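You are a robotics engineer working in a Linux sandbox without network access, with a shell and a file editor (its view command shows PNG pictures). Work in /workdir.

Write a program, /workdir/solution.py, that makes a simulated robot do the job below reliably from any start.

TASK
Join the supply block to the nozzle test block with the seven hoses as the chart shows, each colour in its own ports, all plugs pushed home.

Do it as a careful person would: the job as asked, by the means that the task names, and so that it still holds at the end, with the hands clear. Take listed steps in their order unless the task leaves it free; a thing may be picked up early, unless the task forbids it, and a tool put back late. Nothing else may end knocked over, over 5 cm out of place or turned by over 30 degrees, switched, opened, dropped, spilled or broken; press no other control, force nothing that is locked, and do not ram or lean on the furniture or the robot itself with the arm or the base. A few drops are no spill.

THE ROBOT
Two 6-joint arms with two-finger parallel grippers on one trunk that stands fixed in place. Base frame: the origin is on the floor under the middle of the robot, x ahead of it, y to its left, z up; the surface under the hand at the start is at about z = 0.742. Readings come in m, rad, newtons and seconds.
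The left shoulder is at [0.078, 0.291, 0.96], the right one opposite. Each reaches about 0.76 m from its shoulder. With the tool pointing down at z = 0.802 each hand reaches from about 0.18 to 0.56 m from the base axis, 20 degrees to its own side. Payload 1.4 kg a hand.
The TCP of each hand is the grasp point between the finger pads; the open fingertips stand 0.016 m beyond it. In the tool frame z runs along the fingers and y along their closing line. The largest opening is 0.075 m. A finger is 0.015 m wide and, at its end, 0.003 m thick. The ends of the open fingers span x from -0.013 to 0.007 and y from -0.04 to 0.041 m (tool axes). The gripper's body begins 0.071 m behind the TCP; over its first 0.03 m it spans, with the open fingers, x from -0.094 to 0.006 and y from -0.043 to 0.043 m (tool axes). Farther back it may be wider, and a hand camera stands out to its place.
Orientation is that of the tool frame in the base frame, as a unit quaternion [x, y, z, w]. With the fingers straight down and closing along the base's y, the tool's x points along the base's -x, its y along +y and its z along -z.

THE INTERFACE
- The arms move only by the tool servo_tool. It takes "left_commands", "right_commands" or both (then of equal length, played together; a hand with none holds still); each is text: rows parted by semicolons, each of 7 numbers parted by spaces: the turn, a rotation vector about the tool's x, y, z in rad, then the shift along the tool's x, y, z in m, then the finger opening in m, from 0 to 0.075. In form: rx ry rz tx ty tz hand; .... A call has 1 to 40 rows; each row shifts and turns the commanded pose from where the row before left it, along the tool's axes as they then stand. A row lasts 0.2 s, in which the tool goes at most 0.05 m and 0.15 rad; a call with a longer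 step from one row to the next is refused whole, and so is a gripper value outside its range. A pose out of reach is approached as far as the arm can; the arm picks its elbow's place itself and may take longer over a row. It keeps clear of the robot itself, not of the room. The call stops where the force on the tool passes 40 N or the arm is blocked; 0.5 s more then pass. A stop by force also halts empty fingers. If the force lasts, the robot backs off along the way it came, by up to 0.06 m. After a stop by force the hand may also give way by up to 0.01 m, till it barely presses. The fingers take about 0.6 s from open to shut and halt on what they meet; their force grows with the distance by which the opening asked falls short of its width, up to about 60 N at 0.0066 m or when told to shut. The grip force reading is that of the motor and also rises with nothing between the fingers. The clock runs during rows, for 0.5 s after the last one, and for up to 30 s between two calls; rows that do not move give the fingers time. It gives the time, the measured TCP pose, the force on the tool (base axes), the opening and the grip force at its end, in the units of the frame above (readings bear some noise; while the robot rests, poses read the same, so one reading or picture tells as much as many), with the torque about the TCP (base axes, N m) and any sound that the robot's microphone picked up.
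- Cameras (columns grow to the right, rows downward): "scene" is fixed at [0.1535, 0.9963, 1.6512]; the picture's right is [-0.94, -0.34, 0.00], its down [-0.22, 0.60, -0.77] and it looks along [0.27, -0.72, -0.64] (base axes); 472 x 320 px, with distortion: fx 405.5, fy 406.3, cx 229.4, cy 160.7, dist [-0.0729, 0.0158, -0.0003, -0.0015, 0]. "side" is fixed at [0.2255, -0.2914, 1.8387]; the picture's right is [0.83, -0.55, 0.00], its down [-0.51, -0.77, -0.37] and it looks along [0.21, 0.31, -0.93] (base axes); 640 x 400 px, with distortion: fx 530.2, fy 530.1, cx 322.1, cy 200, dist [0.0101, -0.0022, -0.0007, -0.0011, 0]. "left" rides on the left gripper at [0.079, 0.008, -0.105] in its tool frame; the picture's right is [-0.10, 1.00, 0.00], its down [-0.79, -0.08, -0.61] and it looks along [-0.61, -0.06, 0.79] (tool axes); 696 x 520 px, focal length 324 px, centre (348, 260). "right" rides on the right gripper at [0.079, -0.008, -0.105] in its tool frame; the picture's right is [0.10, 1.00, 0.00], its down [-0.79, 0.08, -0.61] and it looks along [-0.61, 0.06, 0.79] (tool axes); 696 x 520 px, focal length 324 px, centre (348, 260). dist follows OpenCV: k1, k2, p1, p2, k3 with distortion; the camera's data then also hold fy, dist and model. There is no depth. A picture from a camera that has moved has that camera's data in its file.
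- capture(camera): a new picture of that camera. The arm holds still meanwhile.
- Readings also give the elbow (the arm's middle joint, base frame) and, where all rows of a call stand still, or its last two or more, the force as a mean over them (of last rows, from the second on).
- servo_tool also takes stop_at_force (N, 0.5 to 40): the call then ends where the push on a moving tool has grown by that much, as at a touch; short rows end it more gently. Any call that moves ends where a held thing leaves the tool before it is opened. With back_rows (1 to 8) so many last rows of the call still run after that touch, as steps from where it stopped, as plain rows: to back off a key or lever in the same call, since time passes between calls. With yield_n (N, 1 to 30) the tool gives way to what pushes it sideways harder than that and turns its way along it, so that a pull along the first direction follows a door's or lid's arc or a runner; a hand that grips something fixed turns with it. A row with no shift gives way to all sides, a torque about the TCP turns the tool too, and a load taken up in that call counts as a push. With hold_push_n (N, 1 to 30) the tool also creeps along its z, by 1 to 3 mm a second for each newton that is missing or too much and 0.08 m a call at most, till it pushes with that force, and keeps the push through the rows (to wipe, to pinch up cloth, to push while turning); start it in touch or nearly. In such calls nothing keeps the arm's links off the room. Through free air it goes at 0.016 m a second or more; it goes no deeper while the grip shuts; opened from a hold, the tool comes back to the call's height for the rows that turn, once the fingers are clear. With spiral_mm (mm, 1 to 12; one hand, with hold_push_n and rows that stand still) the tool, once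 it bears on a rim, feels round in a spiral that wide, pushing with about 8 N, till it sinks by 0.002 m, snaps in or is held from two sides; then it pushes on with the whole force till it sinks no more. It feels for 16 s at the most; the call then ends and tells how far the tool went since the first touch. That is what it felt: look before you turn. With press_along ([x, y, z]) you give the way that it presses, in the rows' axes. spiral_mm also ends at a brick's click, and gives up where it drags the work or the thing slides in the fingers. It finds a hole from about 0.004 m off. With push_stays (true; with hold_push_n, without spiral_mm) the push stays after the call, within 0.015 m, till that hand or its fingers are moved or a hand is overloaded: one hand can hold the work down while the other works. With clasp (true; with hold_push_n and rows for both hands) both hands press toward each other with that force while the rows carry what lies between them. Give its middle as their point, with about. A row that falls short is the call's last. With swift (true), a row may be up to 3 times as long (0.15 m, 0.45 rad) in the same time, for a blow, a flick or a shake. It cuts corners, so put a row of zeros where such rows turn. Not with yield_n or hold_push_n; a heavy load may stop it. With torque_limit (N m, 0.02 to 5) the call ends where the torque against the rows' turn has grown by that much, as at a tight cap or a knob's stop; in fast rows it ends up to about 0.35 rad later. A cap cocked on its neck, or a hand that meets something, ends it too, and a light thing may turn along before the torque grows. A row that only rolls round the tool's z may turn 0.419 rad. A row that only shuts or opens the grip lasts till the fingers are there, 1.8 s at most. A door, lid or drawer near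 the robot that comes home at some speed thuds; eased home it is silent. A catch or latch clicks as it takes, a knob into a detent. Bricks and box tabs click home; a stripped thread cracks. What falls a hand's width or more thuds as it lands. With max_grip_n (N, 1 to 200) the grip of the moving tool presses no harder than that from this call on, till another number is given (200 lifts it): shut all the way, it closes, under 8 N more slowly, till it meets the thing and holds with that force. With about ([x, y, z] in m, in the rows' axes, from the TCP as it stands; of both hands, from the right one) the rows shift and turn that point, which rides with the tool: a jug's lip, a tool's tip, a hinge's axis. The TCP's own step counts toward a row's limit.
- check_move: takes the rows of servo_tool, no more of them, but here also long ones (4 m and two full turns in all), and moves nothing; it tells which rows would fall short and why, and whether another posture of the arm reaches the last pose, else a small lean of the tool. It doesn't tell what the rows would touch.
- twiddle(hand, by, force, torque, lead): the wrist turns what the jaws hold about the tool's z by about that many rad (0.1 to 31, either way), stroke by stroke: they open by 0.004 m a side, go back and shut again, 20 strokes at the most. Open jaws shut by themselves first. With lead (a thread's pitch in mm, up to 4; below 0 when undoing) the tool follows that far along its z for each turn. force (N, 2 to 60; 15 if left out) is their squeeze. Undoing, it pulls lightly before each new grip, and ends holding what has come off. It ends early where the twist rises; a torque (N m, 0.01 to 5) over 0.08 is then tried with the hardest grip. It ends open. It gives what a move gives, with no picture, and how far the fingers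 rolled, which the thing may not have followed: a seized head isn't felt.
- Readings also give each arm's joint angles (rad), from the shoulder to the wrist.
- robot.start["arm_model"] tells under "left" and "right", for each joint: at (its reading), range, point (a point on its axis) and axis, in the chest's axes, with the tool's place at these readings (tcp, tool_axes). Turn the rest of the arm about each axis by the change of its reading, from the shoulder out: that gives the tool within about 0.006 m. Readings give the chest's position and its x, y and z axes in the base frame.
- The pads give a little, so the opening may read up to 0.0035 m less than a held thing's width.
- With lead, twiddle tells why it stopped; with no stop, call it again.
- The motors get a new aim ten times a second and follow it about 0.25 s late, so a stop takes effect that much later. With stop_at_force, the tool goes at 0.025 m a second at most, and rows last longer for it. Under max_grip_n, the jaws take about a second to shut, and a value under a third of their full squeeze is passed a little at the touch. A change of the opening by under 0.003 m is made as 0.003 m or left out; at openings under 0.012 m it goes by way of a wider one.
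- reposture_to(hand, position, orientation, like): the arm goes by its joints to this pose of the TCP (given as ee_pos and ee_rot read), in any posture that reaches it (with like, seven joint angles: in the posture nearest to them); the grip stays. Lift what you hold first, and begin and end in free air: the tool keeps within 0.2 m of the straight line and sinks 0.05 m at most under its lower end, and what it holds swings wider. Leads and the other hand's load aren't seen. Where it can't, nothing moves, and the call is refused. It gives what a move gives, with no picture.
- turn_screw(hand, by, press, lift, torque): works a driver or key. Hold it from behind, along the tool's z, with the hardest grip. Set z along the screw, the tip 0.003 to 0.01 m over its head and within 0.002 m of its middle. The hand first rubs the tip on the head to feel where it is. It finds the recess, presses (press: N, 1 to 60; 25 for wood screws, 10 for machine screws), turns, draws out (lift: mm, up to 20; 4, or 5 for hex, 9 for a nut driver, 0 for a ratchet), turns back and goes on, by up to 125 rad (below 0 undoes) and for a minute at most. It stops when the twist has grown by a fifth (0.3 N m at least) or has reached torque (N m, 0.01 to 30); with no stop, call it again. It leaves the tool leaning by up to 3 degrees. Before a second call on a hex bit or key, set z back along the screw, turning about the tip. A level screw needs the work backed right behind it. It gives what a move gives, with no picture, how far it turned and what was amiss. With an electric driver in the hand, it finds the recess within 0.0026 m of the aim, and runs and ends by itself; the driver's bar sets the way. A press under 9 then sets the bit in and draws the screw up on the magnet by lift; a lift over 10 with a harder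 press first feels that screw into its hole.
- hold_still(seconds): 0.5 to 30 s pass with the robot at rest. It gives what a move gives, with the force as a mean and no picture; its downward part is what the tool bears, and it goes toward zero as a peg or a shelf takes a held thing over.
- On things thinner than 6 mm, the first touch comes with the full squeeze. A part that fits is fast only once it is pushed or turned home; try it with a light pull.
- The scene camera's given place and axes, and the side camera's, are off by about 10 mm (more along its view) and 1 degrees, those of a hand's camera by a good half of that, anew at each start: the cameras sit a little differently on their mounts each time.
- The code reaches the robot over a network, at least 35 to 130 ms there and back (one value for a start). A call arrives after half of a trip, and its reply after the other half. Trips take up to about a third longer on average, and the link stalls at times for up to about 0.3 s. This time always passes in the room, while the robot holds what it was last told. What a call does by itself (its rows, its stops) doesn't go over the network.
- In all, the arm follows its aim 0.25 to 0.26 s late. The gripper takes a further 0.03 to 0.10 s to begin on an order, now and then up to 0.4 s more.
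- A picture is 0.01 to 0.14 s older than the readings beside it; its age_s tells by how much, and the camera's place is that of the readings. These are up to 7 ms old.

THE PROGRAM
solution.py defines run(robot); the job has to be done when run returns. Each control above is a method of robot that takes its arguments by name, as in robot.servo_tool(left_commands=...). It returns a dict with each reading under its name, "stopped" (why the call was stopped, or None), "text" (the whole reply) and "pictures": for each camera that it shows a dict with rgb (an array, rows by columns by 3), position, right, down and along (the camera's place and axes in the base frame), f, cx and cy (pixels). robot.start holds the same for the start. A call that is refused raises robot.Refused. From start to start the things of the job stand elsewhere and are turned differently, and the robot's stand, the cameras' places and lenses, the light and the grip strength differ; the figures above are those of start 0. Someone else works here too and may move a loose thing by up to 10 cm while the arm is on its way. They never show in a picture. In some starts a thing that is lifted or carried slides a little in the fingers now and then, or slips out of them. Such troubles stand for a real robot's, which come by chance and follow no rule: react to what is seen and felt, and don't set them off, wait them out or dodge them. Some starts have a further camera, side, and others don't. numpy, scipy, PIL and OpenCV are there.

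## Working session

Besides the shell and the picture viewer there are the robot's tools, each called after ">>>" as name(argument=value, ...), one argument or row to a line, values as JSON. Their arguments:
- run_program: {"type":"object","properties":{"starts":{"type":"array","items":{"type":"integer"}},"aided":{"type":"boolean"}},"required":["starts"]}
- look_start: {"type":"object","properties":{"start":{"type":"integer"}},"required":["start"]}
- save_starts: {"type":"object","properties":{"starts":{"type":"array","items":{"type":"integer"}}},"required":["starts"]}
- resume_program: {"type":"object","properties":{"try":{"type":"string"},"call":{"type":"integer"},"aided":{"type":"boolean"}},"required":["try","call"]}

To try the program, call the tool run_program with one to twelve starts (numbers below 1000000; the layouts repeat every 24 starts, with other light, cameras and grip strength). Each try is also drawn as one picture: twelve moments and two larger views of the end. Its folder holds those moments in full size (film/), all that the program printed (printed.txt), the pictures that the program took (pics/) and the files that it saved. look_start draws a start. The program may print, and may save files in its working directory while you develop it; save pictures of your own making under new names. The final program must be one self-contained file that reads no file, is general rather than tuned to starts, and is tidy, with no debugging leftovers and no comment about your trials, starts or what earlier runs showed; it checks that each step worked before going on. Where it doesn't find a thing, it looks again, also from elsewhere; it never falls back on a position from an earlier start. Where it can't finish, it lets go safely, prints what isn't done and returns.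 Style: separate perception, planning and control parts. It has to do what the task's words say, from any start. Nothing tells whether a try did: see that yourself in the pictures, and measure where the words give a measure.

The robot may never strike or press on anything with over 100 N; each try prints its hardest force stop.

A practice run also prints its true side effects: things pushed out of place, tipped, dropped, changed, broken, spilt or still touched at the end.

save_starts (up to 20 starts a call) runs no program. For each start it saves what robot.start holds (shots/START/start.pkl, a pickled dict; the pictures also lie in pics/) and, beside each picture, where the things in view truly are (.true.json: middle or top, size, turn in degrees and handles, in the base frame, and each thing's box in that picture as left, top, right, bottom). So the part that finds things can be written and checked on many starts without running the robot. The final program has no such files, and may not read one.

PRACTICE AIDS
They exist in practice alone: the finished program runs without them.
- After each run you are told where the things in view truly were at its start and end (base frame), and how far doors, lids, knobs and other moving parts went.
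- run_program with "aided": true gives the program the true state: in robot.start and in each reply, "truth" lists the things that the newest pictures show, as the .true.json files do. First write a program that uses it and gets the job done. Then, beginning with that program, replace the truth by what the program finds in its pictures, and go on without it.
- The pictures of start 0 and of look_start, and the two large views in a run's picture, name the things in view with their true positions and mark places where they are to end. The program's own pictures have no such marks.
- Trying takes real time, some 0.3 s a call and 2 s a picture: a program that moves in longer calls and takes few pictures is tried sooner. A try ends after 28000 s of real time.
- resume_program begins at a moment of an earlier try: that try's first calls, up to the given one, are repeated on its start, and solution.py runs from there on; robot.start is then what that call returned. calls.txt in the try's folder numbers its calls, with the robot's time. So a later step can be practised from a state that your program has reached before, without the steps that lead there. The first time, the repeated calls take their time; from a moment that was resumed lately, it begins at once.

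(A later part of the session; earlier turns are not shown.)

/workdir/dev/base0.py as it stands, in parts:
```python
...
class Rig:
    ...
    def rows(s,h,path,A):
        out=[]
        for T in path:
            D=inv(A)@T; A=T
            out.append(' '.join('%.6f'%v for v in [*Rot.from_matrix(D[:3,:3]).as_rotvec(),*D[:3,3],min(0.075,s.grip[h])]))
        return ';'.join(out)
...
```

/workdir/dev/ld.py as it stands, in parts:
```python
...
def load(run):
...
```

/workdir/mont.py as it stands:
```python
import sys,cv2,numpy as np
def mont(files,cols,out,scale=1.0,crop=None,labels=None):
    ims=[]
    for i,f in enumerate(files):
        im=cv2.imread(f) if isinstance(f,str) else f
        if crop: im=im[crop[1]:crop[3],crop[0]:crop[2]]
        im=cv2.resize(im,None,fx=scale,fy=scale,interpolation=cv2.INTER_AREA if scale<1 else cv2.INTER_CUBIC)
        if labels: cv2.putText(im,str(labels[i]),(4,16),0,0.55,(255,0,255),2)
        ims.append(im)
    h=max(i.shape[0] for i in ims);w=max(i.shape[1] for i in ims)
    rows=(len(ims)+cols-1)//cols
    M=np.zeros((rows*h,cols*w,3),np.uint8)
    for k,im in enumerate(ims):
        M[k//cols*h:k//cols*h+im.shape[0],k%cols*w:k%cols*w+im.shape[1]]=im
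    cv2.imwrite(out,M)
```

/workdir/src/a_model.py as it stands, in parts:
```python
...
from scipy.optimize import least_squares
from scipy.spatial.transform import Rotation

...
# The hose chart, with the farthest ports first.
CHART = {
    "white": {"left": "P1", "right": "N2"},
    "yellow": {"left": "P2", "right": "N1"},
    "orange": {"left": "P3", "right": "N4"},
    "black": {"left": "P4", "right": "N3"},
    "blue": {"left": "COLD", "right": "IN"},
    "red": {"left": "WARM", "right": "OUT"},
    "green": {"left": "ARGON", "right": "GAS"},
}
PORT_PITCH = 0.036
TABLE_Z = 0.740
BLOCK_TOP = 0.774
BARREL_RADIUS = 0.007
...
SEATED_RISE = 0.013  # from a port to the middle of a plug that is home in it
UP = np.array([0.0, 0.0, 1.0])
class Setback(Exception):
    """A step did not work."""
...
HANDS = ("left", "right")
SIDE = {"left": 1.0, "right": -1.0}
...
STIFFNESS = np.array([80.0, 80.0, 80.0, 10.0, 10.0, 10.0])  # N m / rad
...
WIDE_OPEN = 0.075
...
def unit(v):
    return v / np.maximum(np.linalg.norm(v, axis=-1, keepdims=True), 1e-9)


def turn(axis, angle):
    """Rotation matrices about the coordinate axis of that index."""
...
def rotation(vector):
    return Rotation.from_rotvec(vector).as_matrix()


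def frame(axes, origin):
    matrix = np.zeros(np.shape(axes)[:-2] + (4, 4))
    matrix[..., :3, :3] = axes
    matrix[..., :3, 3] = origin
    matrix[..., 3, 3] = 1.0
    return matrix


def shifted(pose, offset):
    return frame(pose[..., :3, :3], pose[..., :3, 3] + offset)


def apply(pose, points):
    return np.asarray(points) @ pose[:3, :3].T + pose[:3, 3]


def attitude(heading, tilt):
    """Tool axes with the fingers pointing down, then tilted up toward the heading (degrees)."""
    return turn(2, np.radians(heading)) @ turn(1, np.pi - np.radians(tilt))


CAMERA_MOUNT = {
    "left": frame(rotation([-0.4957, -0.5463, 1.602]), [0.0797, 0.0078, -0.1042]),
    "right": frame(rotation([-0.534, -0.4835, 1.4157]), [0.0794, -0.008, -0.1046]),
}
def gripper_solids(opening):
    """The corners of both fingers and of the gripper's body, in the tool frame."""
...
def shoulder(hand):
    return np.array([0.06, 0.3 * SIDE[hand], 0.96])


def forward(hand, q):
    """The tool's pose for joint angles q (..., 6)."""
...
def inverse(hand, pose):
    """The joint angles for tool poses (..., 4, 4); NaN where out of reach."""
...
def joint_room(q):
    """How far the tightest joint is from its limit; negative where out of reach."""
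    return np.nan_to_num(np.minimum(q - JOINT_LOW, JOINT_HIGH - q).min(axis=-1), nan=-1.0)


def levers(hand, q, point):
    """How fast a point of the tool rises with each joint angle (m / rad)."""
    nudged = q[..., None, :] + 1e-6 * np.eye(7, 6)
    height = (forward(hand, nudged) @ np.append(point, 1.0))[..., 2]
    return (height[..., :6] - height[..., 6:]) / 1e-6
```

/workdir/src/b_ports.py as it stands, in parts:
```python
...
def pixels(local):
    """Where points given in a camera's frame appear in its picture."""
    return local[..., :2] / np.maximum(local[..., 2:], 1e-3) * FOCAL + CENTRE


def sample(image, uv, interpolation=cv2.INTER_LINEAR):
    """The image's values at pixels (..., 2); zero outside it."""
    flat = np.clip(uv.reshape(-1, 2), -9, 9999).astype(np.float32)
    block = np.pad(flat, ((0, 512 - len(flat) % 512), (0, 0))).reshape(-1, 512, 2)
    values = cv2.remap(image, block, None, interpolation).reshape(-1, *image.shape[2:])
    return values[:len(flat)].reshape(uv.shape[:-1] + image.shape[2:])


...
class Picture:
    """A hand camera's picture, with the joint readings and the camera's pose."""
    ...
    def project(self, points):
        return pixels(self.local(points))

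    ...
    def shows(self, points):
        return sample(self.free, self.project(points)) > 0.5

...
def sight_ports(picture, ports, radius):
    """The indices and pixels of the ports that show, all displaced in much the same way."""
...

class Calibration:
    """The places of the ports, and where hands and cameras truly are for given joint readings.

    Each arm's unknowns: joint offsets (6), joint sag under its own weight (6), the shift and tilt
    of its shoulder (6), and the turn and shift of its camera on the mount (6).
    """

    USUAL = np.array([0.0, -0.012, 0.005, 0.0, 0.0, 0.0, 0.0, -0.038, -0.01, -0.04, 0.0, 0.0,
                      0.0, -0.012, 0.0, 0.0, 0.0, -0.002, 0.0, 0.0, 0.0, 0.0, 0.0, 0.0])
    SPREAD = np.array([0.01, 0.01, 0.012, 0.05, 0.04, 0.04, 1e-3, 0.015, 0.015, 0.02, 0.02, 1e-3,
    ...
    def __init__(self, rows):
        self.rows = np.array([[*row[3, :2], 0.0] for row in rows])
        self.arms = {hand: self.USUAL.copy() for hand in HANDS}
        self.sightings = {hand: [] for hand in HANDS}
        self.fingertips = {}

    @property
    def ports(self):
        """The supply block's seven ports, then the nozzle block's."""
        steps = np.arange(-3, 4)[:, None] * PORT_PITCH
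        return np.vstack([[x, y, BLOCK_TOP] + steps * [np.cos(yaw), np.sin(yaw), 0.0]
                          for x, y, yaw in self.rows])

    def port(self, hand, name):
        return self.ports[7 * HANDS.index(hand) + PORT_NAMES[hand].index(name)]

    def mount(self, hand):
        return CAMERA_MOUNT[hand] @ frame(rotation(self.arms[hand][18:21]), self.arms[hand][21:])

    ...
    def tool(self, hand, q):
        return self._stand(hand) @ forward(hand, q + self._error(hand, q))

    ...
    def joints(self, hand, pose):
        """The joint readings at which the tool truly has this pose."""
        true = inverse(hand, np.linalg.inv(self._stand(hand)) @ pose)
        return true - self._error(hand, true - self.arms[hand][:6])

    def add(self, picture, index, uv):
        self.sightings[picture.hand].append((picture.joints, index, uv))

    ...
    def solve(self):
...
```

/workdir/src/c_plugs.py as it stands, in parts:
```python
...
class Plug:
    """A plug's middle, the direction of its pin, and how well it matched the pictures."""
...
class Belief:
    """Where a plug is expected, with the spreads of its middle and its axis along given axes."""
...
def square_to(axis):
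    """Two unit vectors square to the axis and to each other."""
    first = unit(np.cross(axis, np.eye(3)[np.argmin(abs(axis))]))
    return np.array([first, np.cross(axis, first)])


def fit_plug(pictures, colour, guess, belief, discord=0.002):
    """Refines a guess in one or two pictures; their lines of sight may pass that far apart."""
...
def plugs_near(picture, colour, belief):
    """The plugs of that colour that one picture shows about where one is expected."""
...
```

View /workdir/v/a.png

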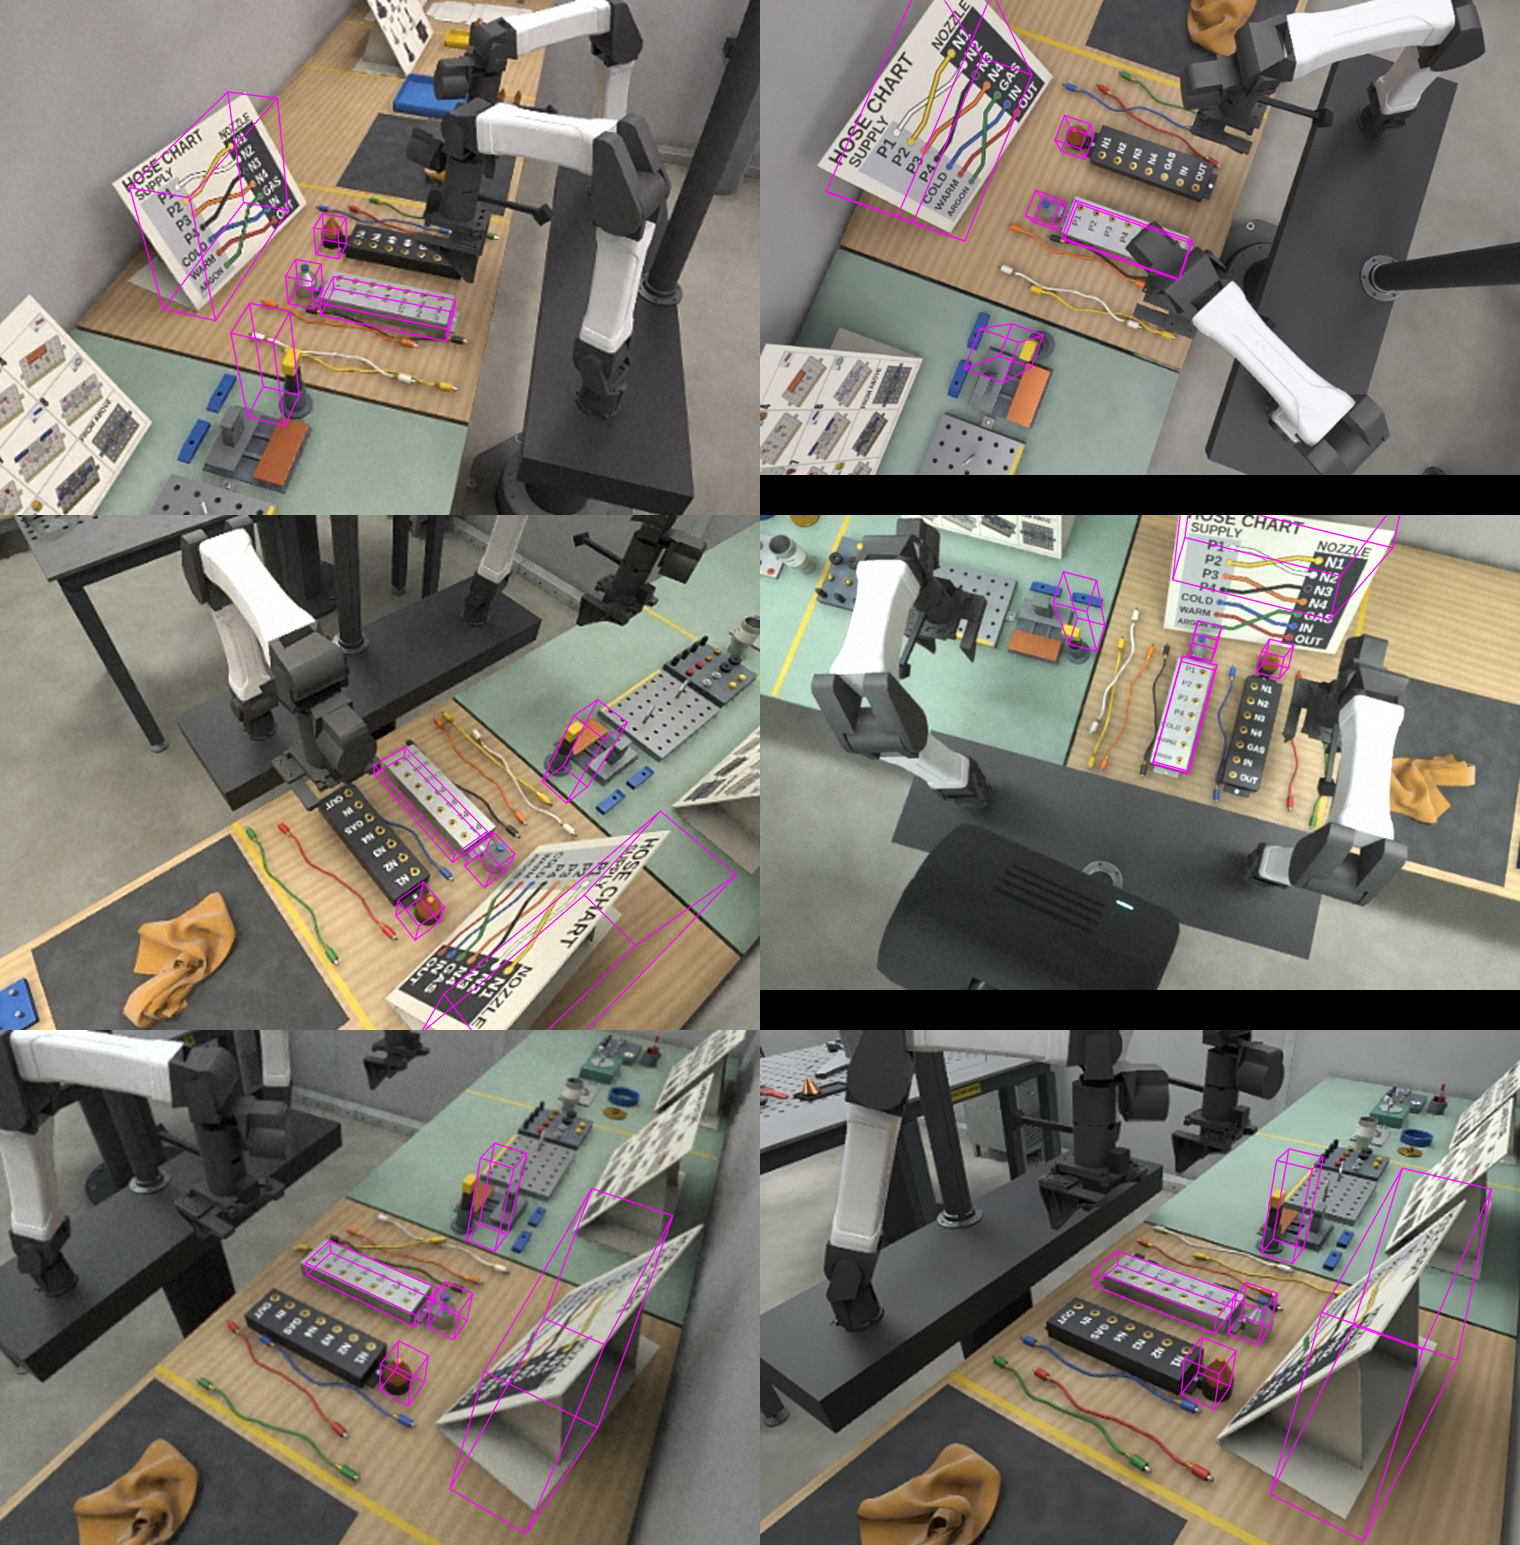

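```bash
cd /workdir; cat > dev/k1.py <<'E'
from ld import *
G=np.array([.0022,0,.0105])
al=55;ax=np.array([np.sin(np.radians(al)),0,np.cos(np.radians(al))])
hs=np.arange(-130,11,10)
print('          ',' '.join('%4d'%h for h in hs))
for y in (-.093,0,.062,.14,.217):
  for x in (.235,.33,.45,.57,.62):
    R=attitude(hs,np.full(len(hs),al)); T=frame(R,[x,y,.795]-R@G); q=inverse('left',T); L=levers('left',q,G+.021*ax)
    r=np.minimum(joint_room(q),joint_room(q-33*L/STIFFNESS))
    print('%.2f %5.2f'%(x,y),' '.join('%4d'%(1000*abs(l[3:]).max()) if k>.02 else '   -' if k0<.02 else '   p' for l,k,k0 in zip(L,r,joint_room(q))))
print('present (left): joint room by heading/tilt')
for M in ([.40,0,.97],[.36,0,.97]):
  for al in (55,90,-90):
    for t in (25,40,55,70):
        e=90-al+t if al>0 else -t-(90+al)
        f=np.interp(e,[-90,-45,0,45,90],[0,.07,.12,.145,.15])*np.sign(al);d=np.interp(e,[-90,-45,0,45,90],[.3,.275,.23,.18,.133])
        print(M,al,t,' '.join('%5.2f'%joint_room(inverse('left',frame(attitude(h,t),np.array(M)+turn(2,np.radians(h))@[-f,0,d]))) for h in (-90,-75,-60,-45,-30)))
  for t in (30,40,55,70,80): print('take',t,' '.join('%5.2f'%joint_room(inverse('left',frame(attitude(h,t),M))) for h in (-110,-90,-75,-60,-45,-30)))
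E
cd dev; python3 k1.py
```

```text
           -130 -120 -110 -100  -90  -80  -70  -60  -50  -40  -30  -20  -10    0   10
0.23 -0.09  112   98  108  135  156  171  178  177  168  153  130  102  101  114  118
0.33 -0.09  118  111   96  111  137  157  171  178  177  170  155  134  108   98  112
0.45 -0.09    -  117  109   93  115  139  158  171  178  178  171  157  138  113   94
0.57 -0.09    -    -    -    -    -  124  146  163  174  178  177  169  155  136  111
0.62 -0.09    -    -    -    -    -    -    -  160  172  178  178  172  159    -    -
0.23  0.00  118  113   98  110  138  159  173  178  174  160  139  111   97  112  118
0.33  0.00  114  118  111   96  112  138  159  172  178  176  165  147  123   93  106
0.45  0.00    -  116  117  108   91  118  142  161  173  178  176  167  152  130  103
0.57  0.00    -    -    -    -  100  103  130  151  166  175  178  175  165  149  127
0.62  0.00    -    -    -    -    -   98  126  147  164  174  178  176  168  154  134
0.23  0.06  113  118  112   97  113  142    p    p    p    p  148  121   91  109  118
0.33  0.06    -  115  118  110   93  116  143  163  175  178  172  158  136  108   98
0.45  0.06    -  109  117  116  104   97  125  148  165  176  178  174  161  143  118
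0.57  0.06    -    -    -    -  109   93  114  139  158  171  178  178  171  158  139
0.62  0.06    -    -    -    -    -   95  111  136  155  169  177  178  173  162  144
0.23  0.14    -    -  115  118  109    p    -    -    -    -    -    -    p  100  115
0.33  0.14    -    -  112  118  114  100  107  136  159  174  178  172  157  133  103
0.45  0.14    -    -  109  117  116  104   96  125  149  166  176  178  172  159  139
0.57  0.14    -    -    -    -  117  107   90  120  143  161  173  178  177  168  153
0.62  0.14    -    -    -    -    -  107   91  118  142  160  172  178  177  170  157
0.23  0.22    -    -    -    -  111  118  114    -    -    -    -    -    -    -    -
0.33  0.22    -    -    -    -  115  118  109   92  121    p    p    -    -    p  138
0.45  0.22    -    -    -  107  116  117  106   92  123  147  165  176  178  172  159
0.57  0.22    -    -    -    -  117  116  105   95  123  146  163  174  178  175  166
0.62  0.22    -    -    -    -    -  116  104   96  124  146  163  174  178  176  167
present (left): joint room by heading/tilt
[0.4, 0, 0.97] 55 25 -1.00 -0.24 -0.06  0.01 -0.01
[0.4, 0, 0.97] 55 40 -0.23  0.13  0.34  0.43  0.40
[0.4, 0, 0.97] 55 55 -0.02  0.45  0.72  0.82  0.78
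[0.4, 0, 0.97] 55 70  0.03  0.44  0.79  0.80  0.84
[0.4, 0, 0.97] 90 25 -1.00 -1.00 -1.00 -0.26 -0.31
[0.4, 0, 0.97] 90 40 -1.00 -0.05  0.18  0.28  0.25
[0.4, 0, 0.97] 90 55 -0.20  0.31  0.59  0.69  0.66
[0.4, 0, 0.97] 90 70 -0.04  0.45  0.80  0.87  0.93
[0.4, 0, 0.97] -90 25 -1.00 -1.00 -1.00 -1.00 -1.00
[0.4, 0, 0.97] -90 40 -1.00 -1.00 -1.00 -1.00 -1.00
[0.4, 0, 0.97] -90 55 -1.00 -1.00 -1.00 -1.00 -1.00
[0.4, 0, 0.97] -90 70 -1.00 -0.01  0.31  0.39  0.36
take 30  0.21  0.48  0.62  0.71  0.74  0.73
take 40  0.30  0.68  0.87  0.99  1.04  1.02
take 55  0.42  0.74  0.94  1.05  1.01  1.03
take 70  0.32  0.52  0.78  0.78  0.73  0.74
take 80  0.14  0.40  0.71  0.63  0.58  0.59
[0.36, 0, 0.97] 55 25 -0.40 -0.15 -0.02  0.02 -0.02
[0.36, 0, 0.97] 55 40 -0.12  0.16  0.34  0.40  0.34
[0.36, 0, 0.97] 55 55  0.04  0.45  0.69  0.76  0.69
[0.36, 0, 0.97] 55 70  0.07  0.45  0.84  0.71  0.84
[0.36, 0, 0.97] 90 25 -1.00 -1.00 -0.26 -0.20 -0.26
[0.36, 0, 0.97] 90 40 -0.35  0.00  0.20  0.26  0.20
[0.36, 0, 0.97] 90 55 -0.11  0.32  0.57  0.65  0.57
[0.36, 0, 0.97] 90 70  0.01  0.46  0.85  0.75  0.85
[0.36, 0, 0.97] -90 25 -1.00 -1.00 -1.00 -1.00 -1.00
[0.36, 0, 0.97] -90 40 -1.00 -1.00 -1.00 -1.00 -1.00
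[0.36, 0, 0.97] -90 55 -1.00 -1.00 -1.00 -1.00 -1.00
[0.36, 0, 0.97] -90 70 -1.00  0.37  0.52  0.56  0.52
take 30  0.34  0.57  0.69  0.76  0.78  0.76
take 40  0.43  0.76  0.93  1.03  1.06  1.03
take 55  0.57  0.77  0.99  0.92  0.90  0.92
take 70  0.33  0.56  0.75  0.65  0.62  0.65
take 80  0.15  0.44  0.60  0.50  0.46  0.50
```

```bash
cd /workdir; cat > dev/o3.py <<'E'
from ld import *
ims=[]
for s,cam in ((24,'scene'),(24,'side'),(26,'scene'),(35,'scene')):
    f='/workdir/runs/025_start%d/pics/000_%s'%(s,cam)
    j=json.load(open(f+'.json')); im=cv2.imread(f+'.png'); k=700/im.shape[1]; im=cv2.resize(im,None,fx=k,fy=k,interpolation=cv2.INTER_CUBIC)
    R=np.array([j['right'],j['down'],j['along']]);K=np.array([[j['f'],0,j['cx']],[0,j['fy'],j['cy']],[0,0,1]])
    boxes=[([-.07,-.40,.84],[.13,.40,.893]),([-.03,-.03,.893],[.03,.03,1.4])]
    for lo,hi in boxes:
        P=np.array(list(product(*zip(lo,hi))))
        for a,b in combinations(P,2):
            if (a!=b).sum()==1:
                X=(np.linspace(a,b,8)-j['position'])@R.T
                uv=cv2.projectPoints(X,np.zeros(3),np.zeros(3),K,np.array(j['dist']))[0][:,0]*k
                cv2.polylines(im,[(uv*8).astype(np.int32)],False,(255,0,255),1,cv2.LINE_AA,3)
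    ims.append(im)
mont(ims,2,'/workdir/v/a.png')
E
cd dev; python3 o3.py
```

```text
(no output)
```

View /workdir/v/a.png

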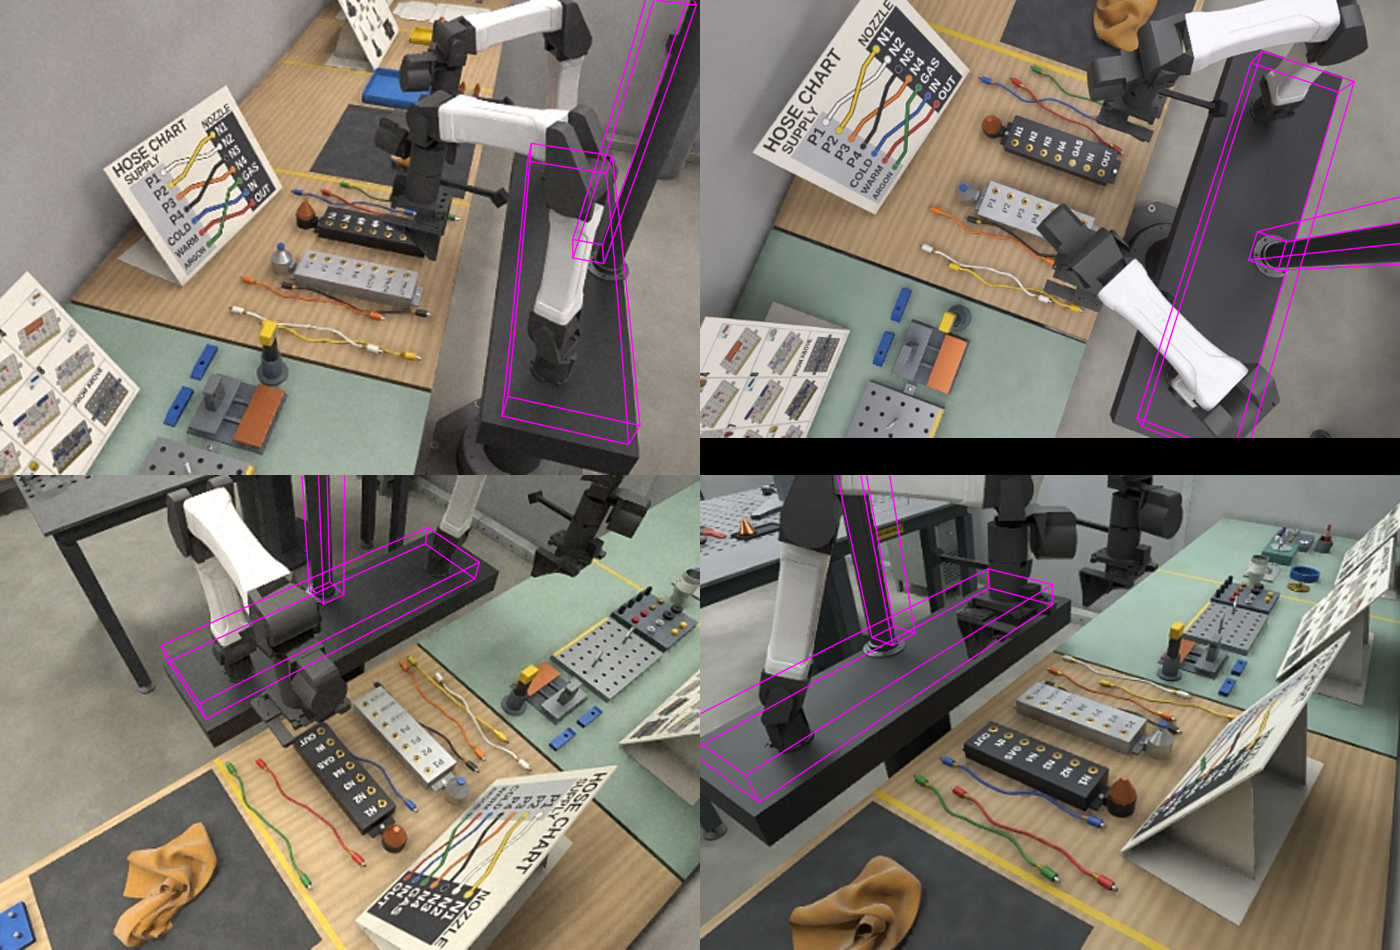

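```bash
cd /workdir/dev; sed -i 's/boxes=.*/boxes=[([-.08,-.45,.80],[.16,.45,.86]),([-.06,-.03,.86],[0,.03,1.4])]/' o3.py; sed -i "s/a.png')/a.png',.8)/" o3.py; python3 o3.py; cat > t.py <<'E'
from ld import *
# command vs reading offsets during the survey
L,caps,cal=load('025_start24')
r=L[0]['r']
T={h:frame(Rotation.from_quat(r[h+'_ee_rot']).as_matrix(),r[h+'_ee_pos']) for h in HANDS}
for e in L:
    if e['kind']=='servo_tool':
        for h in HANDS:
            if h+'_commands' in e['kw']:
                for row in e['kw'][h+'_commands'].split(';'):
                    v=np.array(row.split(),float); T[h]=T[h]@frame(rotation(v[:3]),v[3:6])
    if e['kind']=='capture' and e['hand']=='left': print(e['q']-inverse(e['hand'],T[e['hand']]), forward('left',e['q'])[:3,3]-T['left'][:3,3])
E
python3 t.py
```

```text
[-0.0015 -0.0058  0.0052  0.0011  0.0009  0.0002] [-0.0011  0.0013  0.0007]
[ 0.0039 -0.0066  0.0007 -0.0052  0.0021  0.0059] [ 0.0006 -0.0016  0.0026]
[-0.0067  0.0085 -0.006   0.0058 -0.0148 -0.0079] [ 0.0003  0.     -0.0012]
[-0.0022 -0.0103  0.0128 -0.0131 -0.0075 -0.0055] [-0.0003  0.0002  0.0013]
[ 0.005   0.0066  0.0018 -0.0003  0.0068 -0.0037] [-0.0011  0.     -0.0029]
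[ 0.     -0.0108  0.0086 -0.0041  0.0007  0.0005] [-0.0004  0.0004  0.0018]
[-0.0008 -0.0117  0.0113 -0.0038 -0.0029  0.0055] [-0.001   0.0004  0.0025]
[ 0.0026  0.0068  0.0017  0.003  -0.0041 -0.0023] [-0.0027 -0.0007 -0.0042]
[ 0.0047  0.0045 -0.0041  0.0009  0.0034  0.0037] [ 0.0003 -0.0012  0.    ]
[ 0.0024 -0.0076  0.0083 -0.0064 -0.0064 -0.0044] [-0.0011 -0.0013  0.0003]
[ 0.0004 -0.0021  0.0001 -0.0015 -0.0005  0.0027] [ 0.0003 -0.0004  0.0006]
[ 0.002  -0.008   0.0065  0.0038 -0.0068 -0.0037] [-0.0024 -0.0016  0.0017]
```

View /workdir/v/a.png

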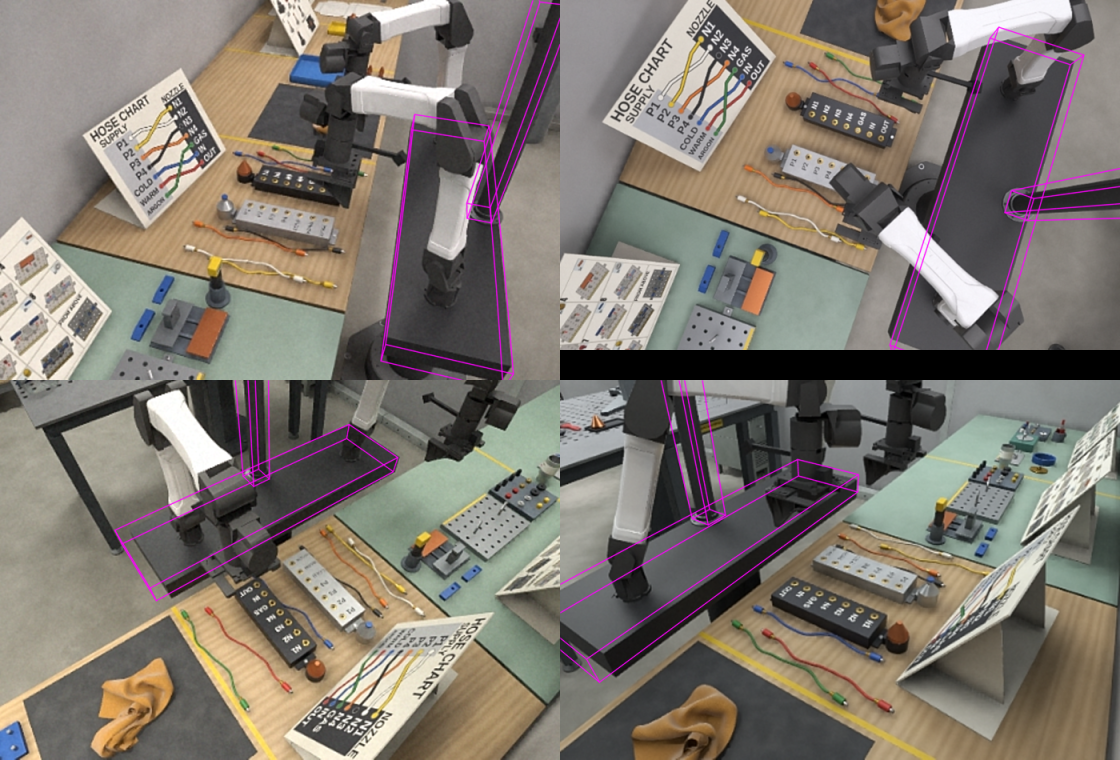

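```bash
cd /workdir; python3 - <<'E'
s=open('src/a_model.py').read()
s=s.replace('''from scipy.spatial.transform''','''from scipy.spatial import cKDTree
from scipy.spatial.transform''')
a=s.index('CHART = {'); b=s.index('PORT_PITCH')
s=s[:a]+'''CHART = {
    "yellow": {"left": "P2", "right": "N1"},
    "white": {"left": "P1", "right": "N2"},
    "black": {"left": "P4", "right": "N3"},
    "orange": {"left": "P3", "right": "N4"},
    "green": {"left": "ARGON", "right": "GAS"},
    "blue": {"left": "COLD", "right": "IN"},
    "red": {"left": "WARM", "right": "OUT"},
}
'''+s[b:]
s=s.replace('''def frame(axes''','''def swing_to(start, goal):
    """The least rotation that takes one unit vector to another."""
    return rotation(unit(np.cross(start, goal)) * np.arccos(np.clip(start @ goal, -1, 1)))


def degrees_between(first, second):
    return np.degrees(np.arccos(np.clip((unit(first) * unit(second)).sum(axis=-1), -1, 1)))


def grid(*values):
    """All combinations of the values, as one flat array for each."""
    return [part.ravel() for part in np.meshgrid(*values, indexing="ij")]


def frame(axes''')
s=s.replace('''    return np.asarray(points) @ pose[:3, :3].T + pose[:3, 3]
''','''    """Points carried along by one pose, or by each of several."""
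    origin = pose[..., None, :3, 3] if np.ndim(points) > 1 else pose[..., :3, 3]
    return np.asarray(points) @ np.swapaxes(pose[..., :3, :3], -1, -2) + origin
''')
open('src/a_model.py','w').write(s)

s=open('src/b_ports.py').read()
s=s.replace('''class Calibration:
    """The places''','''def find_grey(pictures, ports):
    """How the supply block's top looks, midway between its ports."""
    shades = []
    for picture in pictures:
        index, uv = sight_ports(picture, ports[:7], 8)
        between = ((uv[1:] + uv[:-1]) / 2)[np.diff(index) == 1]
        shades.extend(sample(picture.rgb, between))
    if not shades:
        raise Setback("the supply block is not in sight")
    return np.median(shades, axis=0)


class Calibration:
    """The places''')
s=s.replace('''        self.fingertips = {}

''','''        self.fingertips = {}
        self.grey = {hand: np.full(3, 150.0) for hand in HANDS}

''')
s=s.replace('''    def add(self, picture''','''    def picture(self, hand, rgb, q, opening):
        blinds = [apply(np.linalg.inv(self.mount(hand)), solid) for solid in gripper_solids(opening)]
        return Picture(hand, rgb, q, self.camera(hand, q), self.grey[hand], blinds)

    def add(self, picture''')
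open('src/b_ports.py','w').write(s)
E
cat >> src/c_plugs.py <<'E'
def locate_plug(pictures, colour, belief, discord):
    """The plug that fits both pictures best; failing that, the one that the first shows clearly."""
    first, second = (plugs_near(picture, colour, belief) for picture in pictures)
    eyes = np.array([picture.camera[:3, 3] for picture in pictures])
    guesses = []
    for pair in product(first, second):
        rays = np.array([plug.centre for plug in pair]) - eyes
        scales = np.linalg.lstsq(rays.T * [1, -1], eyes[1] - eyes[0], rcond=None)[0]
        ends = eyes + scales[:, None] * rays
        if np.linalg.norm(ends[0] - ends[1]) < 0.002 + 3 * discord and abs(scales - 1).max() < 0.15:
            # Each picture tells little of how the plug leans along its line of sight.
            normals = unit(np.cross(rays, [plug.axis for plug in pair]))
            axis = np.linalg.solve(normals.T @ normals + 0.03 * np.eye(3), pair[0].axis + pair[1].axis)
            guesses.append(Plug(ends[0], unit(axis), pair[0].score + pair[1].score))
    guesses = sorted(guesses, key=lambda plug: -plug.score)[:2] + first[:1]
    fits = [fit_plug(pictures, colour, guess, belief, discord) for guess in guesses]
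    fits += [Plug(plug.centre, plug.axis, 0.7 * plug.score) for plug in first[:1]]
    return max(fits, key=lambda plug: plug.score, default=Plug(belief.plug.centre, belief.plug.axis))


def seated_plug(port):
    return Plug(port + SEATED_RISE * UP, -UP)


def anchor(picture, ports, seated, near):
    """Corrects the camera's pose by the open ports and the seated plugs, above all near a point."""
    rings = np.delete(ports, list(seated), axis=0)
    index, uv = sight_ports(picture, rings, 9)
    marks = [(rings[k], pixel, 0.3) for k, pixel in zip(index, uv) if picture.shows(rings[k])]
    for k, colour in seated.items():
        plug = seated_plug(ports[k])
        if np.linalg.norm(ports[k] - near) < 2.5 * PORT_PITCH and picture.shows(plug.centre):
            sight = unit(plug.centre - picture.camera[:3, 3])
            belief = Belief(plug, [0.003, 0.003, 0.0005], 0.005, np.vstack([square_to(sight), sight]).T)
            found = fit_plug([picture], colour, plug, belief)
            if found.score > 0.4:
                marks.append((plug.centre, picture.project(found.centre), 0.6))
    if marks:
        points, uv, noise = (np.array(column) for column in zip(*marks))
        noise = noise * (1 + np.linalg.norm(points - near, axis=1) / 0.08)
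        local = picture.local(points)

        def change(x):
            return frame(rotation(0.006 * x[:3]), 0.0015 * x[3:])

        def residuals(x):
            return np.append((pixels(apply(change(x), local)) - uv) / noise[:, None], x)

        best = least_squares(residuals, np.zeros(6), loss="soft_l1").x
        picture.camera = picture.camera @ np.linalg.inv(change(best))
    return len(marks)


E
cat > src/d_plan.py <<'E'
# ======================================================================================
# Planning
# ======================================================================================

GRIP_POINT = np.array([0.0022, 0.0, 0.0105])  # where a plug's middle is to be in the tool frame
# Degrees from the fingers to the pin for plugging in. With less the gripper's body is in the
# hose's way, with more its camera meets the table.
GRIP_ANGLE = 54.0
HOVER = 0.013  # of a pin over its port


def grip_angle(grip):
    return np.degrees(np.arctan2(grip.axis[0], grip.axis[2]))


def grasp_poses(plug, angles, directions):
    """Tool poses that hold the plug at these grip angles, the fingers coming in these directions."""
    angles = np.radians(angles)[..., None]
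    ahead = unit(directions - (directions @ plug.axis)[..., None] * plug.axis) * np.sign(angles)
    x = np.sin(angles) * plug.axis - np.cos(angles) * ahead
    z = np.cos(angles) * plug.axis + np.sin(angles) * ahead
    axes = np.stack([x, np.cross(z, x), z], axis=-1)
    return frame(axes, plug.centre - axes @ GRIP_POINT)


def upright_pose(grip, heading, tip):
    """The tool pose at that heading in which the held plug points straight down, its tip there."""
    axes = attitude(0.0, grip_angle(grip))
    axes = turn(2, np.radians(heading)) @ swing_to(axes @ grip.axis, -UP) @ axes
    return frame(axes, tip - axes @ grip.tip)


def dangle(poses, grip):
    """Where the free plug hangs when the other is held in the air."""
    leaving = -poses[..., :3, :3] @ grip.axis
    slope, slopes = np.degrees(np.arcsin(leaving[..., 2:])), [-90, -45, 0, 45, 90]
    out = np.interp(slope, slopes, [0.0, 0.07, 0.12, 0.145, 0.15])
    down = np.interp(slope, slopes, [0.3, 0.275, 0.23, 0.18, 0.133])
    return apply(poses, grip.centre) + out * unit(leaving * [1, 1, 0]) - down * UP


def hand_spheres(opening):
    """Spheres that cover the fingers, the gripper's body, the wrist and the camera."""
    shares = np.array([(i, j, 8 - i - j) for i in range(9) for j in range(9 - i)]) / 8
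    outer = np.vstack([shares @ [[5, 2.6, 16], [7.5, 31, -68], [-90, 10, -66]], [-13, 4, 2]]) / 1000
    finger = np.vstack([outer, outer * [1, 0, 1]]) + [0.0, max(opening, 2 * BARREL_RADIUS) / 2, 0.0]
    body = np.column_stack(grid(np.linspace(-0.094, 0.007, 5), np.linspace(-0.045, 0.045, 5), [-0.071, -0.1]))
    rest = np.array([[0.086, 0, -0.114, 0.015], [0.045, 0, -0.115, 0.008],
                     [-0.044, 0, -0.125, 0.035], [-0.044, 0, -0.166, 0.042]])
    points = np.vstack([finger, finger * [1, -1, 1], body, rest[:, :3]])
    return points, np.append(np.zeros(len(points) - len(rest)), rest[:, 3])


def hands_gap(pose, opening, other_poses, other_opening):
    """The room between one hand and the other in each of its poses."""
    (points, radii), (others, other_radii) = hand_spheres(opening), hand_spheres(other_opening)
    points, others = apply(pose, points), apply(other_poses, others)
    gaps = cKDTree(points).query(others, distance_upper_bound=0.1)[0]
    for point, radius in zip(points[radii > 0], radii[radii > 0]):
        gaps = np.minimum(gaps, np.linalg.norm(others - point, axis=-1) - radius)
    return (gaps - other_radii).min(axis=-1)


def box_distance(points, boxes):
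    """The distance to the nearest of some boxes; negative inside one."""
    least = np.inf
    for low, high in boxes:
        beyond = np.maximum(np.array(low) - points, points - np.array(high))
        least = np.minimum(least, np.linalg.norm(np.maximum(beyond, 0), axis=-1)
                           + np.minimum(beyond.max(axis=-1), 0))
    return least


def shortfall(value, wanted):
    return np.maximum(wanted - value, 0)


@dataclass
class Grasp:
    hand: str
    plug: Plug
    pose: np.ndarray
    opening: float
    cost: float


class Planner:
    """Chooses poses and ways that the arms reach and that keep clear of the things around."""

    # From the middle of the ports: the blocks, the cones behind them, the chart, the next bench.
    BENCH = [([-0.13, 0.042, 0], [0.13, 0.126, BLOCK_TOP]), ([-0.13, -0.126, 0], [0.13, -0.042, BLOCK_TOP]),
             ([0.145, 0.054, 0], [0.21, 0.114, 0.82]), ([0.145, -0.114, 0], [0.21, -0.054, 0.82]),
             ([0.22, -0.24, 0], [0.6, 0.2, 0.86]), ([0.26, -0.24, 0], [0.6, 0.24, 1.05]),
             ([0.04, 0.32, 0], [0.26, 0.5, 0.88]), ([-0.1, 0.36, 0], [0.6, 0.9, 0.82])]
    # In the base frame: the table, and the robot's own plate and mast.
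    FIXED = [([0.1, -1, 0], [1.2, 1, TABLE_Z]), ([-0.1, -0.46, 0.79], [0.162, 0.46, 0.862]),
             ([-0.1, -0.04, 0], [0.01, 0.04, 2])]

    def __init__(self, calibration):
        self.calibration = calibration
        self.arches = {}

    @property
    def bench(self):
        x, y, yaw = self.calibration.rows.mean(axis=0)
        return frame(turn(2, yaw), [x, y, 0.0])

    def add_arch(self, colour):
        """Notes that this hose now stands in an arch between its ports."""
        left, right = (self.calibration.port(hand, CHART[colour][hand]) for hand in HANDS)
        angle = np.linspace(0, np.pi, 30)[:, None]
        bow = (left + right + (left - right) * np.cos(angle)) / 2 + (0.034 + 0.098 * np.sin(angle)) * UP
        self.arches[colour] = np.vstack([bow] + [end + rise * UP for end in (left, right) for rise in (0.008, 0.02)])

    def room(self, points):
        """The distance from points to the nearest thing that must not be touched."""
        bench = self.bench
        room = np.minimum(box_distance((points - bench[:3, 3]) @ bench[:3, :3], self.BENCH),
                          box_distance(points, self.FIXED))
        if self.arches:
            hoses = cKDTree(np.vstack(list(self.arches.values())))
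            room = np.minimum(room, hoses.query(points, distance_upper_bound=0.08)[0] - BARREL_RADIUS)
        return room

    def clearance(self, poses, opening):
        points, radii = hand_spheres(opening)
        return (self.room(apply(poses, points)) - radii).min(axis=-1)

    def reach(self, hand, poses):
        return joint_room(self.calibration.joints(hand, poses))

    def grasp_lying(self, hand, plug):
        """The best way to take up a lying plug; better if it can then be plugged in as it is held."""
        angles, rolls = grid([GRIP_ANGLE + 2, 68, 80, 92, 105, -75, -90, -105], np.radians(np.arange(-32, 33, 8)))
        poses = grasp_poses(plug, angles, rotation(rolls[:, None] * plug.axis) @ -UP)
        reach = np.minimum(self.reach(hand, poses), self.reach(hand, shifted(poses, 0.06 * UP)))
        cost = (1.0 * (angles != GRIP_ANGLE + 2) + 1.0 * (angles < 0) + 0.004 * abs(abs(angles) - 75)
                + 4 * rolls**2 + 3 * shortfall(reach, 0.15) + 100 * (reach < 0.03))
        grasps = []
        for opening, risk in ((0.028, 0.0), (0.022, 0.3)):
            tight = shortfall(self.clearance(shifted(poses, 0.006 * UP), opening), 0.004)
            total = cost + risk + 400 * tight
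            grasps.append(Grasp(hand, plug, poses[total.argmin()], opening, total.min()))
        return min(grasps, key=lambda grasp: grasp.cost)

    def grasp_hanging(self, hand, plug, holder_pose):
        """The pose in which to take a plug that hangs from the other hand."""
        headings = np.arange(-110.0, -19.0, 5.0)
        poses = grasp_poses(plug, np.array(GRIP_ANGLE), turn(2, np.radians(SIDE[hand] * headings))[:, :, 0])
        cost = (0.005 * abs(headings + 70) + 10 * shortfall(self.reach(hand, poses), 0.2)
                + 100 * shortfall(self.clearance(poses, WIDE_OPEN), 0.015)
                + 100 * shortfall(hands_gap(holder_pose, 0.0, poses, WIDE_OPEN), 0.02))
        if cost.min() > 1.8:
            raise Setback("the hanging plug can't be reached")
        return poses[cost.argmin()]

    def presentation(self, hand, grip, heading=-55.0):
        """The pose from which the free plug hangs over the blocks, within the other hand's reach."""
        meeting = np.array([0.39, -0.02 * SIDE[hand], 0.975])
        tilts = np.arange(0.0, 85.0, 3.0)
        poses = frame(attitude(SIDE[hand] * heading, tilts), np.zeros(3))
        poses = shifted(poses, meeting - dangle(poses, grip))
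        return poses[np.argmin(0.001 * tilts + shortfall(self.reach(hand, poses), 0.25))]

    def hoist(self, hand, pose, plug):
        """The pose that raises a lying hose over its own length."""
        place = (plug.centre - 0.08 * plug.axis) * [1, 1, 0] + 1.1 * UP
        out = place - shoulder(hand)
        heading, distance = np.arctan2(out[1], out[0]), np.hypot(out[0], out[1])
        tilts, distances = grid(np.arange(10.0, 61.0, 5.0), np.arange(0.25, 0.55, 0.02))
        places = shoulder(hand) + np.outer(distances, turn(2, heading)[:, 0]) + out[2] * UP
        poses = frame(attitude(np.degrees(heading), tilts), places)
        cost = 0.002 * tilts + abs(distances - distance) + 3 * shortfall(self.reach(hand, poses), 0.2)
        return poses[cost.argmin()]

    def plugging_heading(self, hand, grip, port):
        """The heading at which to plug in: from outside the block, with little load on the wrist."""
        headings = SIDE[hand] * np.arange(-125.0, -54.0, 2.5)
        poses = upright_pose(grip, headings, port)
        q = self.calibration.joints(hand, poses)
        lever = levers(hand, q, grip.tip)
        reach = np.minimum(joint_room(q), joint_room(q - 36 * lever / STIFFNESS))
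        cost = (0.01 * abs(SIDE[hand] * headings + 87) + 10 * shortfall(reach, 0.15) + 100 * (reach < 0)
                + 40 * shortfall(0.115, np.nan_to_num(abs(lever[:, 3:]).max(axis=1)))
                + 100 * shortfall(self.clearance(poses, 0.0), 0.008))
        return headings[cost.argmin()]

    def watch_pose(self, hand, port, worker_pose, holding, picture):
        """The pose from which a hand watches the other at a port, across that one's line of sight."""
        side, opening = SIDE[hand], 0.0 if holding else 0.03
        x, y, z, headings, tilts = grid(np.arange(-0.12, 0.05, 0.02), side * np.arange(0.07, 0.18, 0.02),
                                        np.arange(0.04, 0.19, 0.02), side * np.arange(-50, 21, 10),
                                        np.arange(10, 51, 10))
        poses = frame(attitude(headings, tilts), port + np.column_stack([x, y, z]))
        cameras = poses @ self.calibration.mount(hand)
        sight = port - cameras[:, :3, 3]
        around = port + np.array(list(product((-0.025, 0.025), (-0.02, 0.02), (0.0, 0.04))))
        hidden = 1 - sample(picture.free, pixels(apply(np.linalg.inv(cameras), around))).mean(axis=1)
        crossing = degrees_between(sight * [1, 1, 0], worker_pose[:3, 2] * [1, 1, 0])
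        span = np.linalg.norm(poses[:, :3, 3] - worker_pose[:3, 3], axis=1)
        cost = (4 * np.linalg.norm(sight, axis=1) + 5 * hidden + ((crossing - 110) / 45)**2
                + ((degrees_between(sight, -UP) - 62) / 30)**2
                + (degrees_between(sight, cameras[:, :3, 2]) / 75)**2
                + 10 * shortfall(self.reach(hand, poses), 0.15)
                + holding * (30 * shortfall(0.17, span) + 0.01 * shortfall(tilts, 40)))
        best = np.argsort(cost)[:500]
        poses, sight = poses[best], unit(sight[best])
        line = port + 0.01 * UP - sight[:, None] * np.arange(0.02, 0.2, 0.008)[:, None]
        cost = (cost[best] + 100 * shortfall(self.room(line).min(axis=1), 0.011)
                + 150 * shortfall(self.clearance(poses, opening), 0.018)
                + 150 * shortfall(hands_gap(worker_pose, 0.03, poses, opening), 0.025))
        note("watch cost %.2f" % cost.min(), x[best][cost.argmin()].round(2), y[best][cost.argmin()].round(2), z[best][cost.argmin()].round(2), headings[best][cost.argmin()], tilts[best][cost.argmin()])  # dev
        return poses[cost.argmin()]

    def way(self, hand, start, goal, opening):
        """Joint angles from start to goal: straight if there is room, else in a bow."""
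        share = np.linspace(0, 1, 25)[:, None]
        first, last = forward(hand, start), forward(hand, goal)
        twist = Rotation.from_matrix(last[:3, :3] @ first[:3, :3].T).as_rotvec()
        straight = frame(rotation(share * twist) @ first[:3, :3], (1 - share) * first[:3, 3] + share * last[:3, 3])
        by_joints = forward(hand, (1 - share) * start + share * goal)
        ways = []
        for hop, poses in product((0.0, 0.02, 0.05, 0.1, 0.16), (straight, by_joints)):
            path = inverse(hand, shifted(poses, hop * np.sqrt(4 * share * (1 - share)) * UP))
            if joint_room(path).min() > -0.02 and abs(np.diff(path, axis=0)).max() < 0.3:
                room = self.clearance(self.calibration.tool(hand, path), opening)
                lack = shortfall(room, np.interp(share[:, 0], [0, 0.25, 0.75, 1],
                                                 np.minimum([room[0], 1, 1, room[-1]], 0.015)) - 0.003)
                ways.append((lack.max() + 0.05 * hop, len(ways), path))
                if not lack.any():
                    break
        if not ways:
            raise Setback("a pose is out of reach")
        return min(ways)[2]

    def ways(self, starts, goals, openings):
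        """Ways for both hands; one goes ahead of the other where they would else meet."""
        paths = {hand: self.way(hand, starts[hand], goal, openings[hand]) for hand, goal in goals.items()}
        if len(paths) == 1:
            return paths
        options = []
        for lead in (0, 10, -10, 24, -24):
            timed = {hand: np.pad(path, ((max(-SIDE[hand] * lead, 0).__int__(), max(SIDE[hand] * lead, 0).__int__()), (0, 0)), "edge")
                     for hand, path in paths.items()}
            left, right = (self.calibration.tool(hand, timed[hand]) for hand in HANDS)
            gap = min(hands_gap(one, openings["left"], other, openings["right"])
                      for one, other in zip(left[1:-1:2], right[1:-1:2]))
            options.append((-gap, len(options), timed))
            if gap > 0.015:
                break
        if len(options) > 1: note("gaps", [round(-o[0], 3) for o in options])  # dev
        return min(options)[2]


def view_pose(hand, target, heading, tilt, distance):
    """A tool pose whose camera has the target in the free part of its picture, as far as in reach."""
    axes, slope = attitude(SIDE[hand] * heading, tilt), np.radians(74 - tilt)
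    camera = target - distance * turn(2, np.radians(SIDE[hand] * heading)) @ [np.cos(slope), 0, -np.sin(slope)]
    pose = frame(axes, camera - axes @ CAMERA_MOUNT[hand][:3, 3])
    x, y, lifts = grid(np.arange(-0.14, 0.15, 0.02), np.arange(-0.14, 0.15, 0.02), np.radians([0, 6, 12, 18]))
    poses = shifted(pose @ frame(turn(1, -lifts), np.zeros(3)), np.column_stack([x, y, 0 * x]))
    cost = np.hypot(x, y) + 0.4 * lifts + 3 * shortfall(joint_room(inverse(hand, poses)), 0.25)
    return poses[cost.argmin()]


E
python3 - <<'E'
s=open('/workdir/src/d_plan.py').read()
s=s.replace('''        for lead in (0, 10, -10, 24, -24):
            timed = {hand: np.pad(path, ((max(-SIDE[hand] * lead, 0).__int__(), max(SIDE[hand] * lead, 0).__int__()), (0, 0)), "edge")
                     for hand, path in paths.items()}
''','''        for delays in ((0, 0), (0, 10), (10, 0), (0, 24), (24, 0)):
            timed = {hand: np.pad(paths[hand], ((delay, max(delays) - delay), (0, 0)), "edge")
                     for hand, delay in zip(HANDS, delays)}
''').replace("def hoist(self, hand, pose, plug)","def hoist(self, hand, plug)")
open('/workdir/src/d_plan.py','w').write(s)
E
```

```text
(no output)
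```

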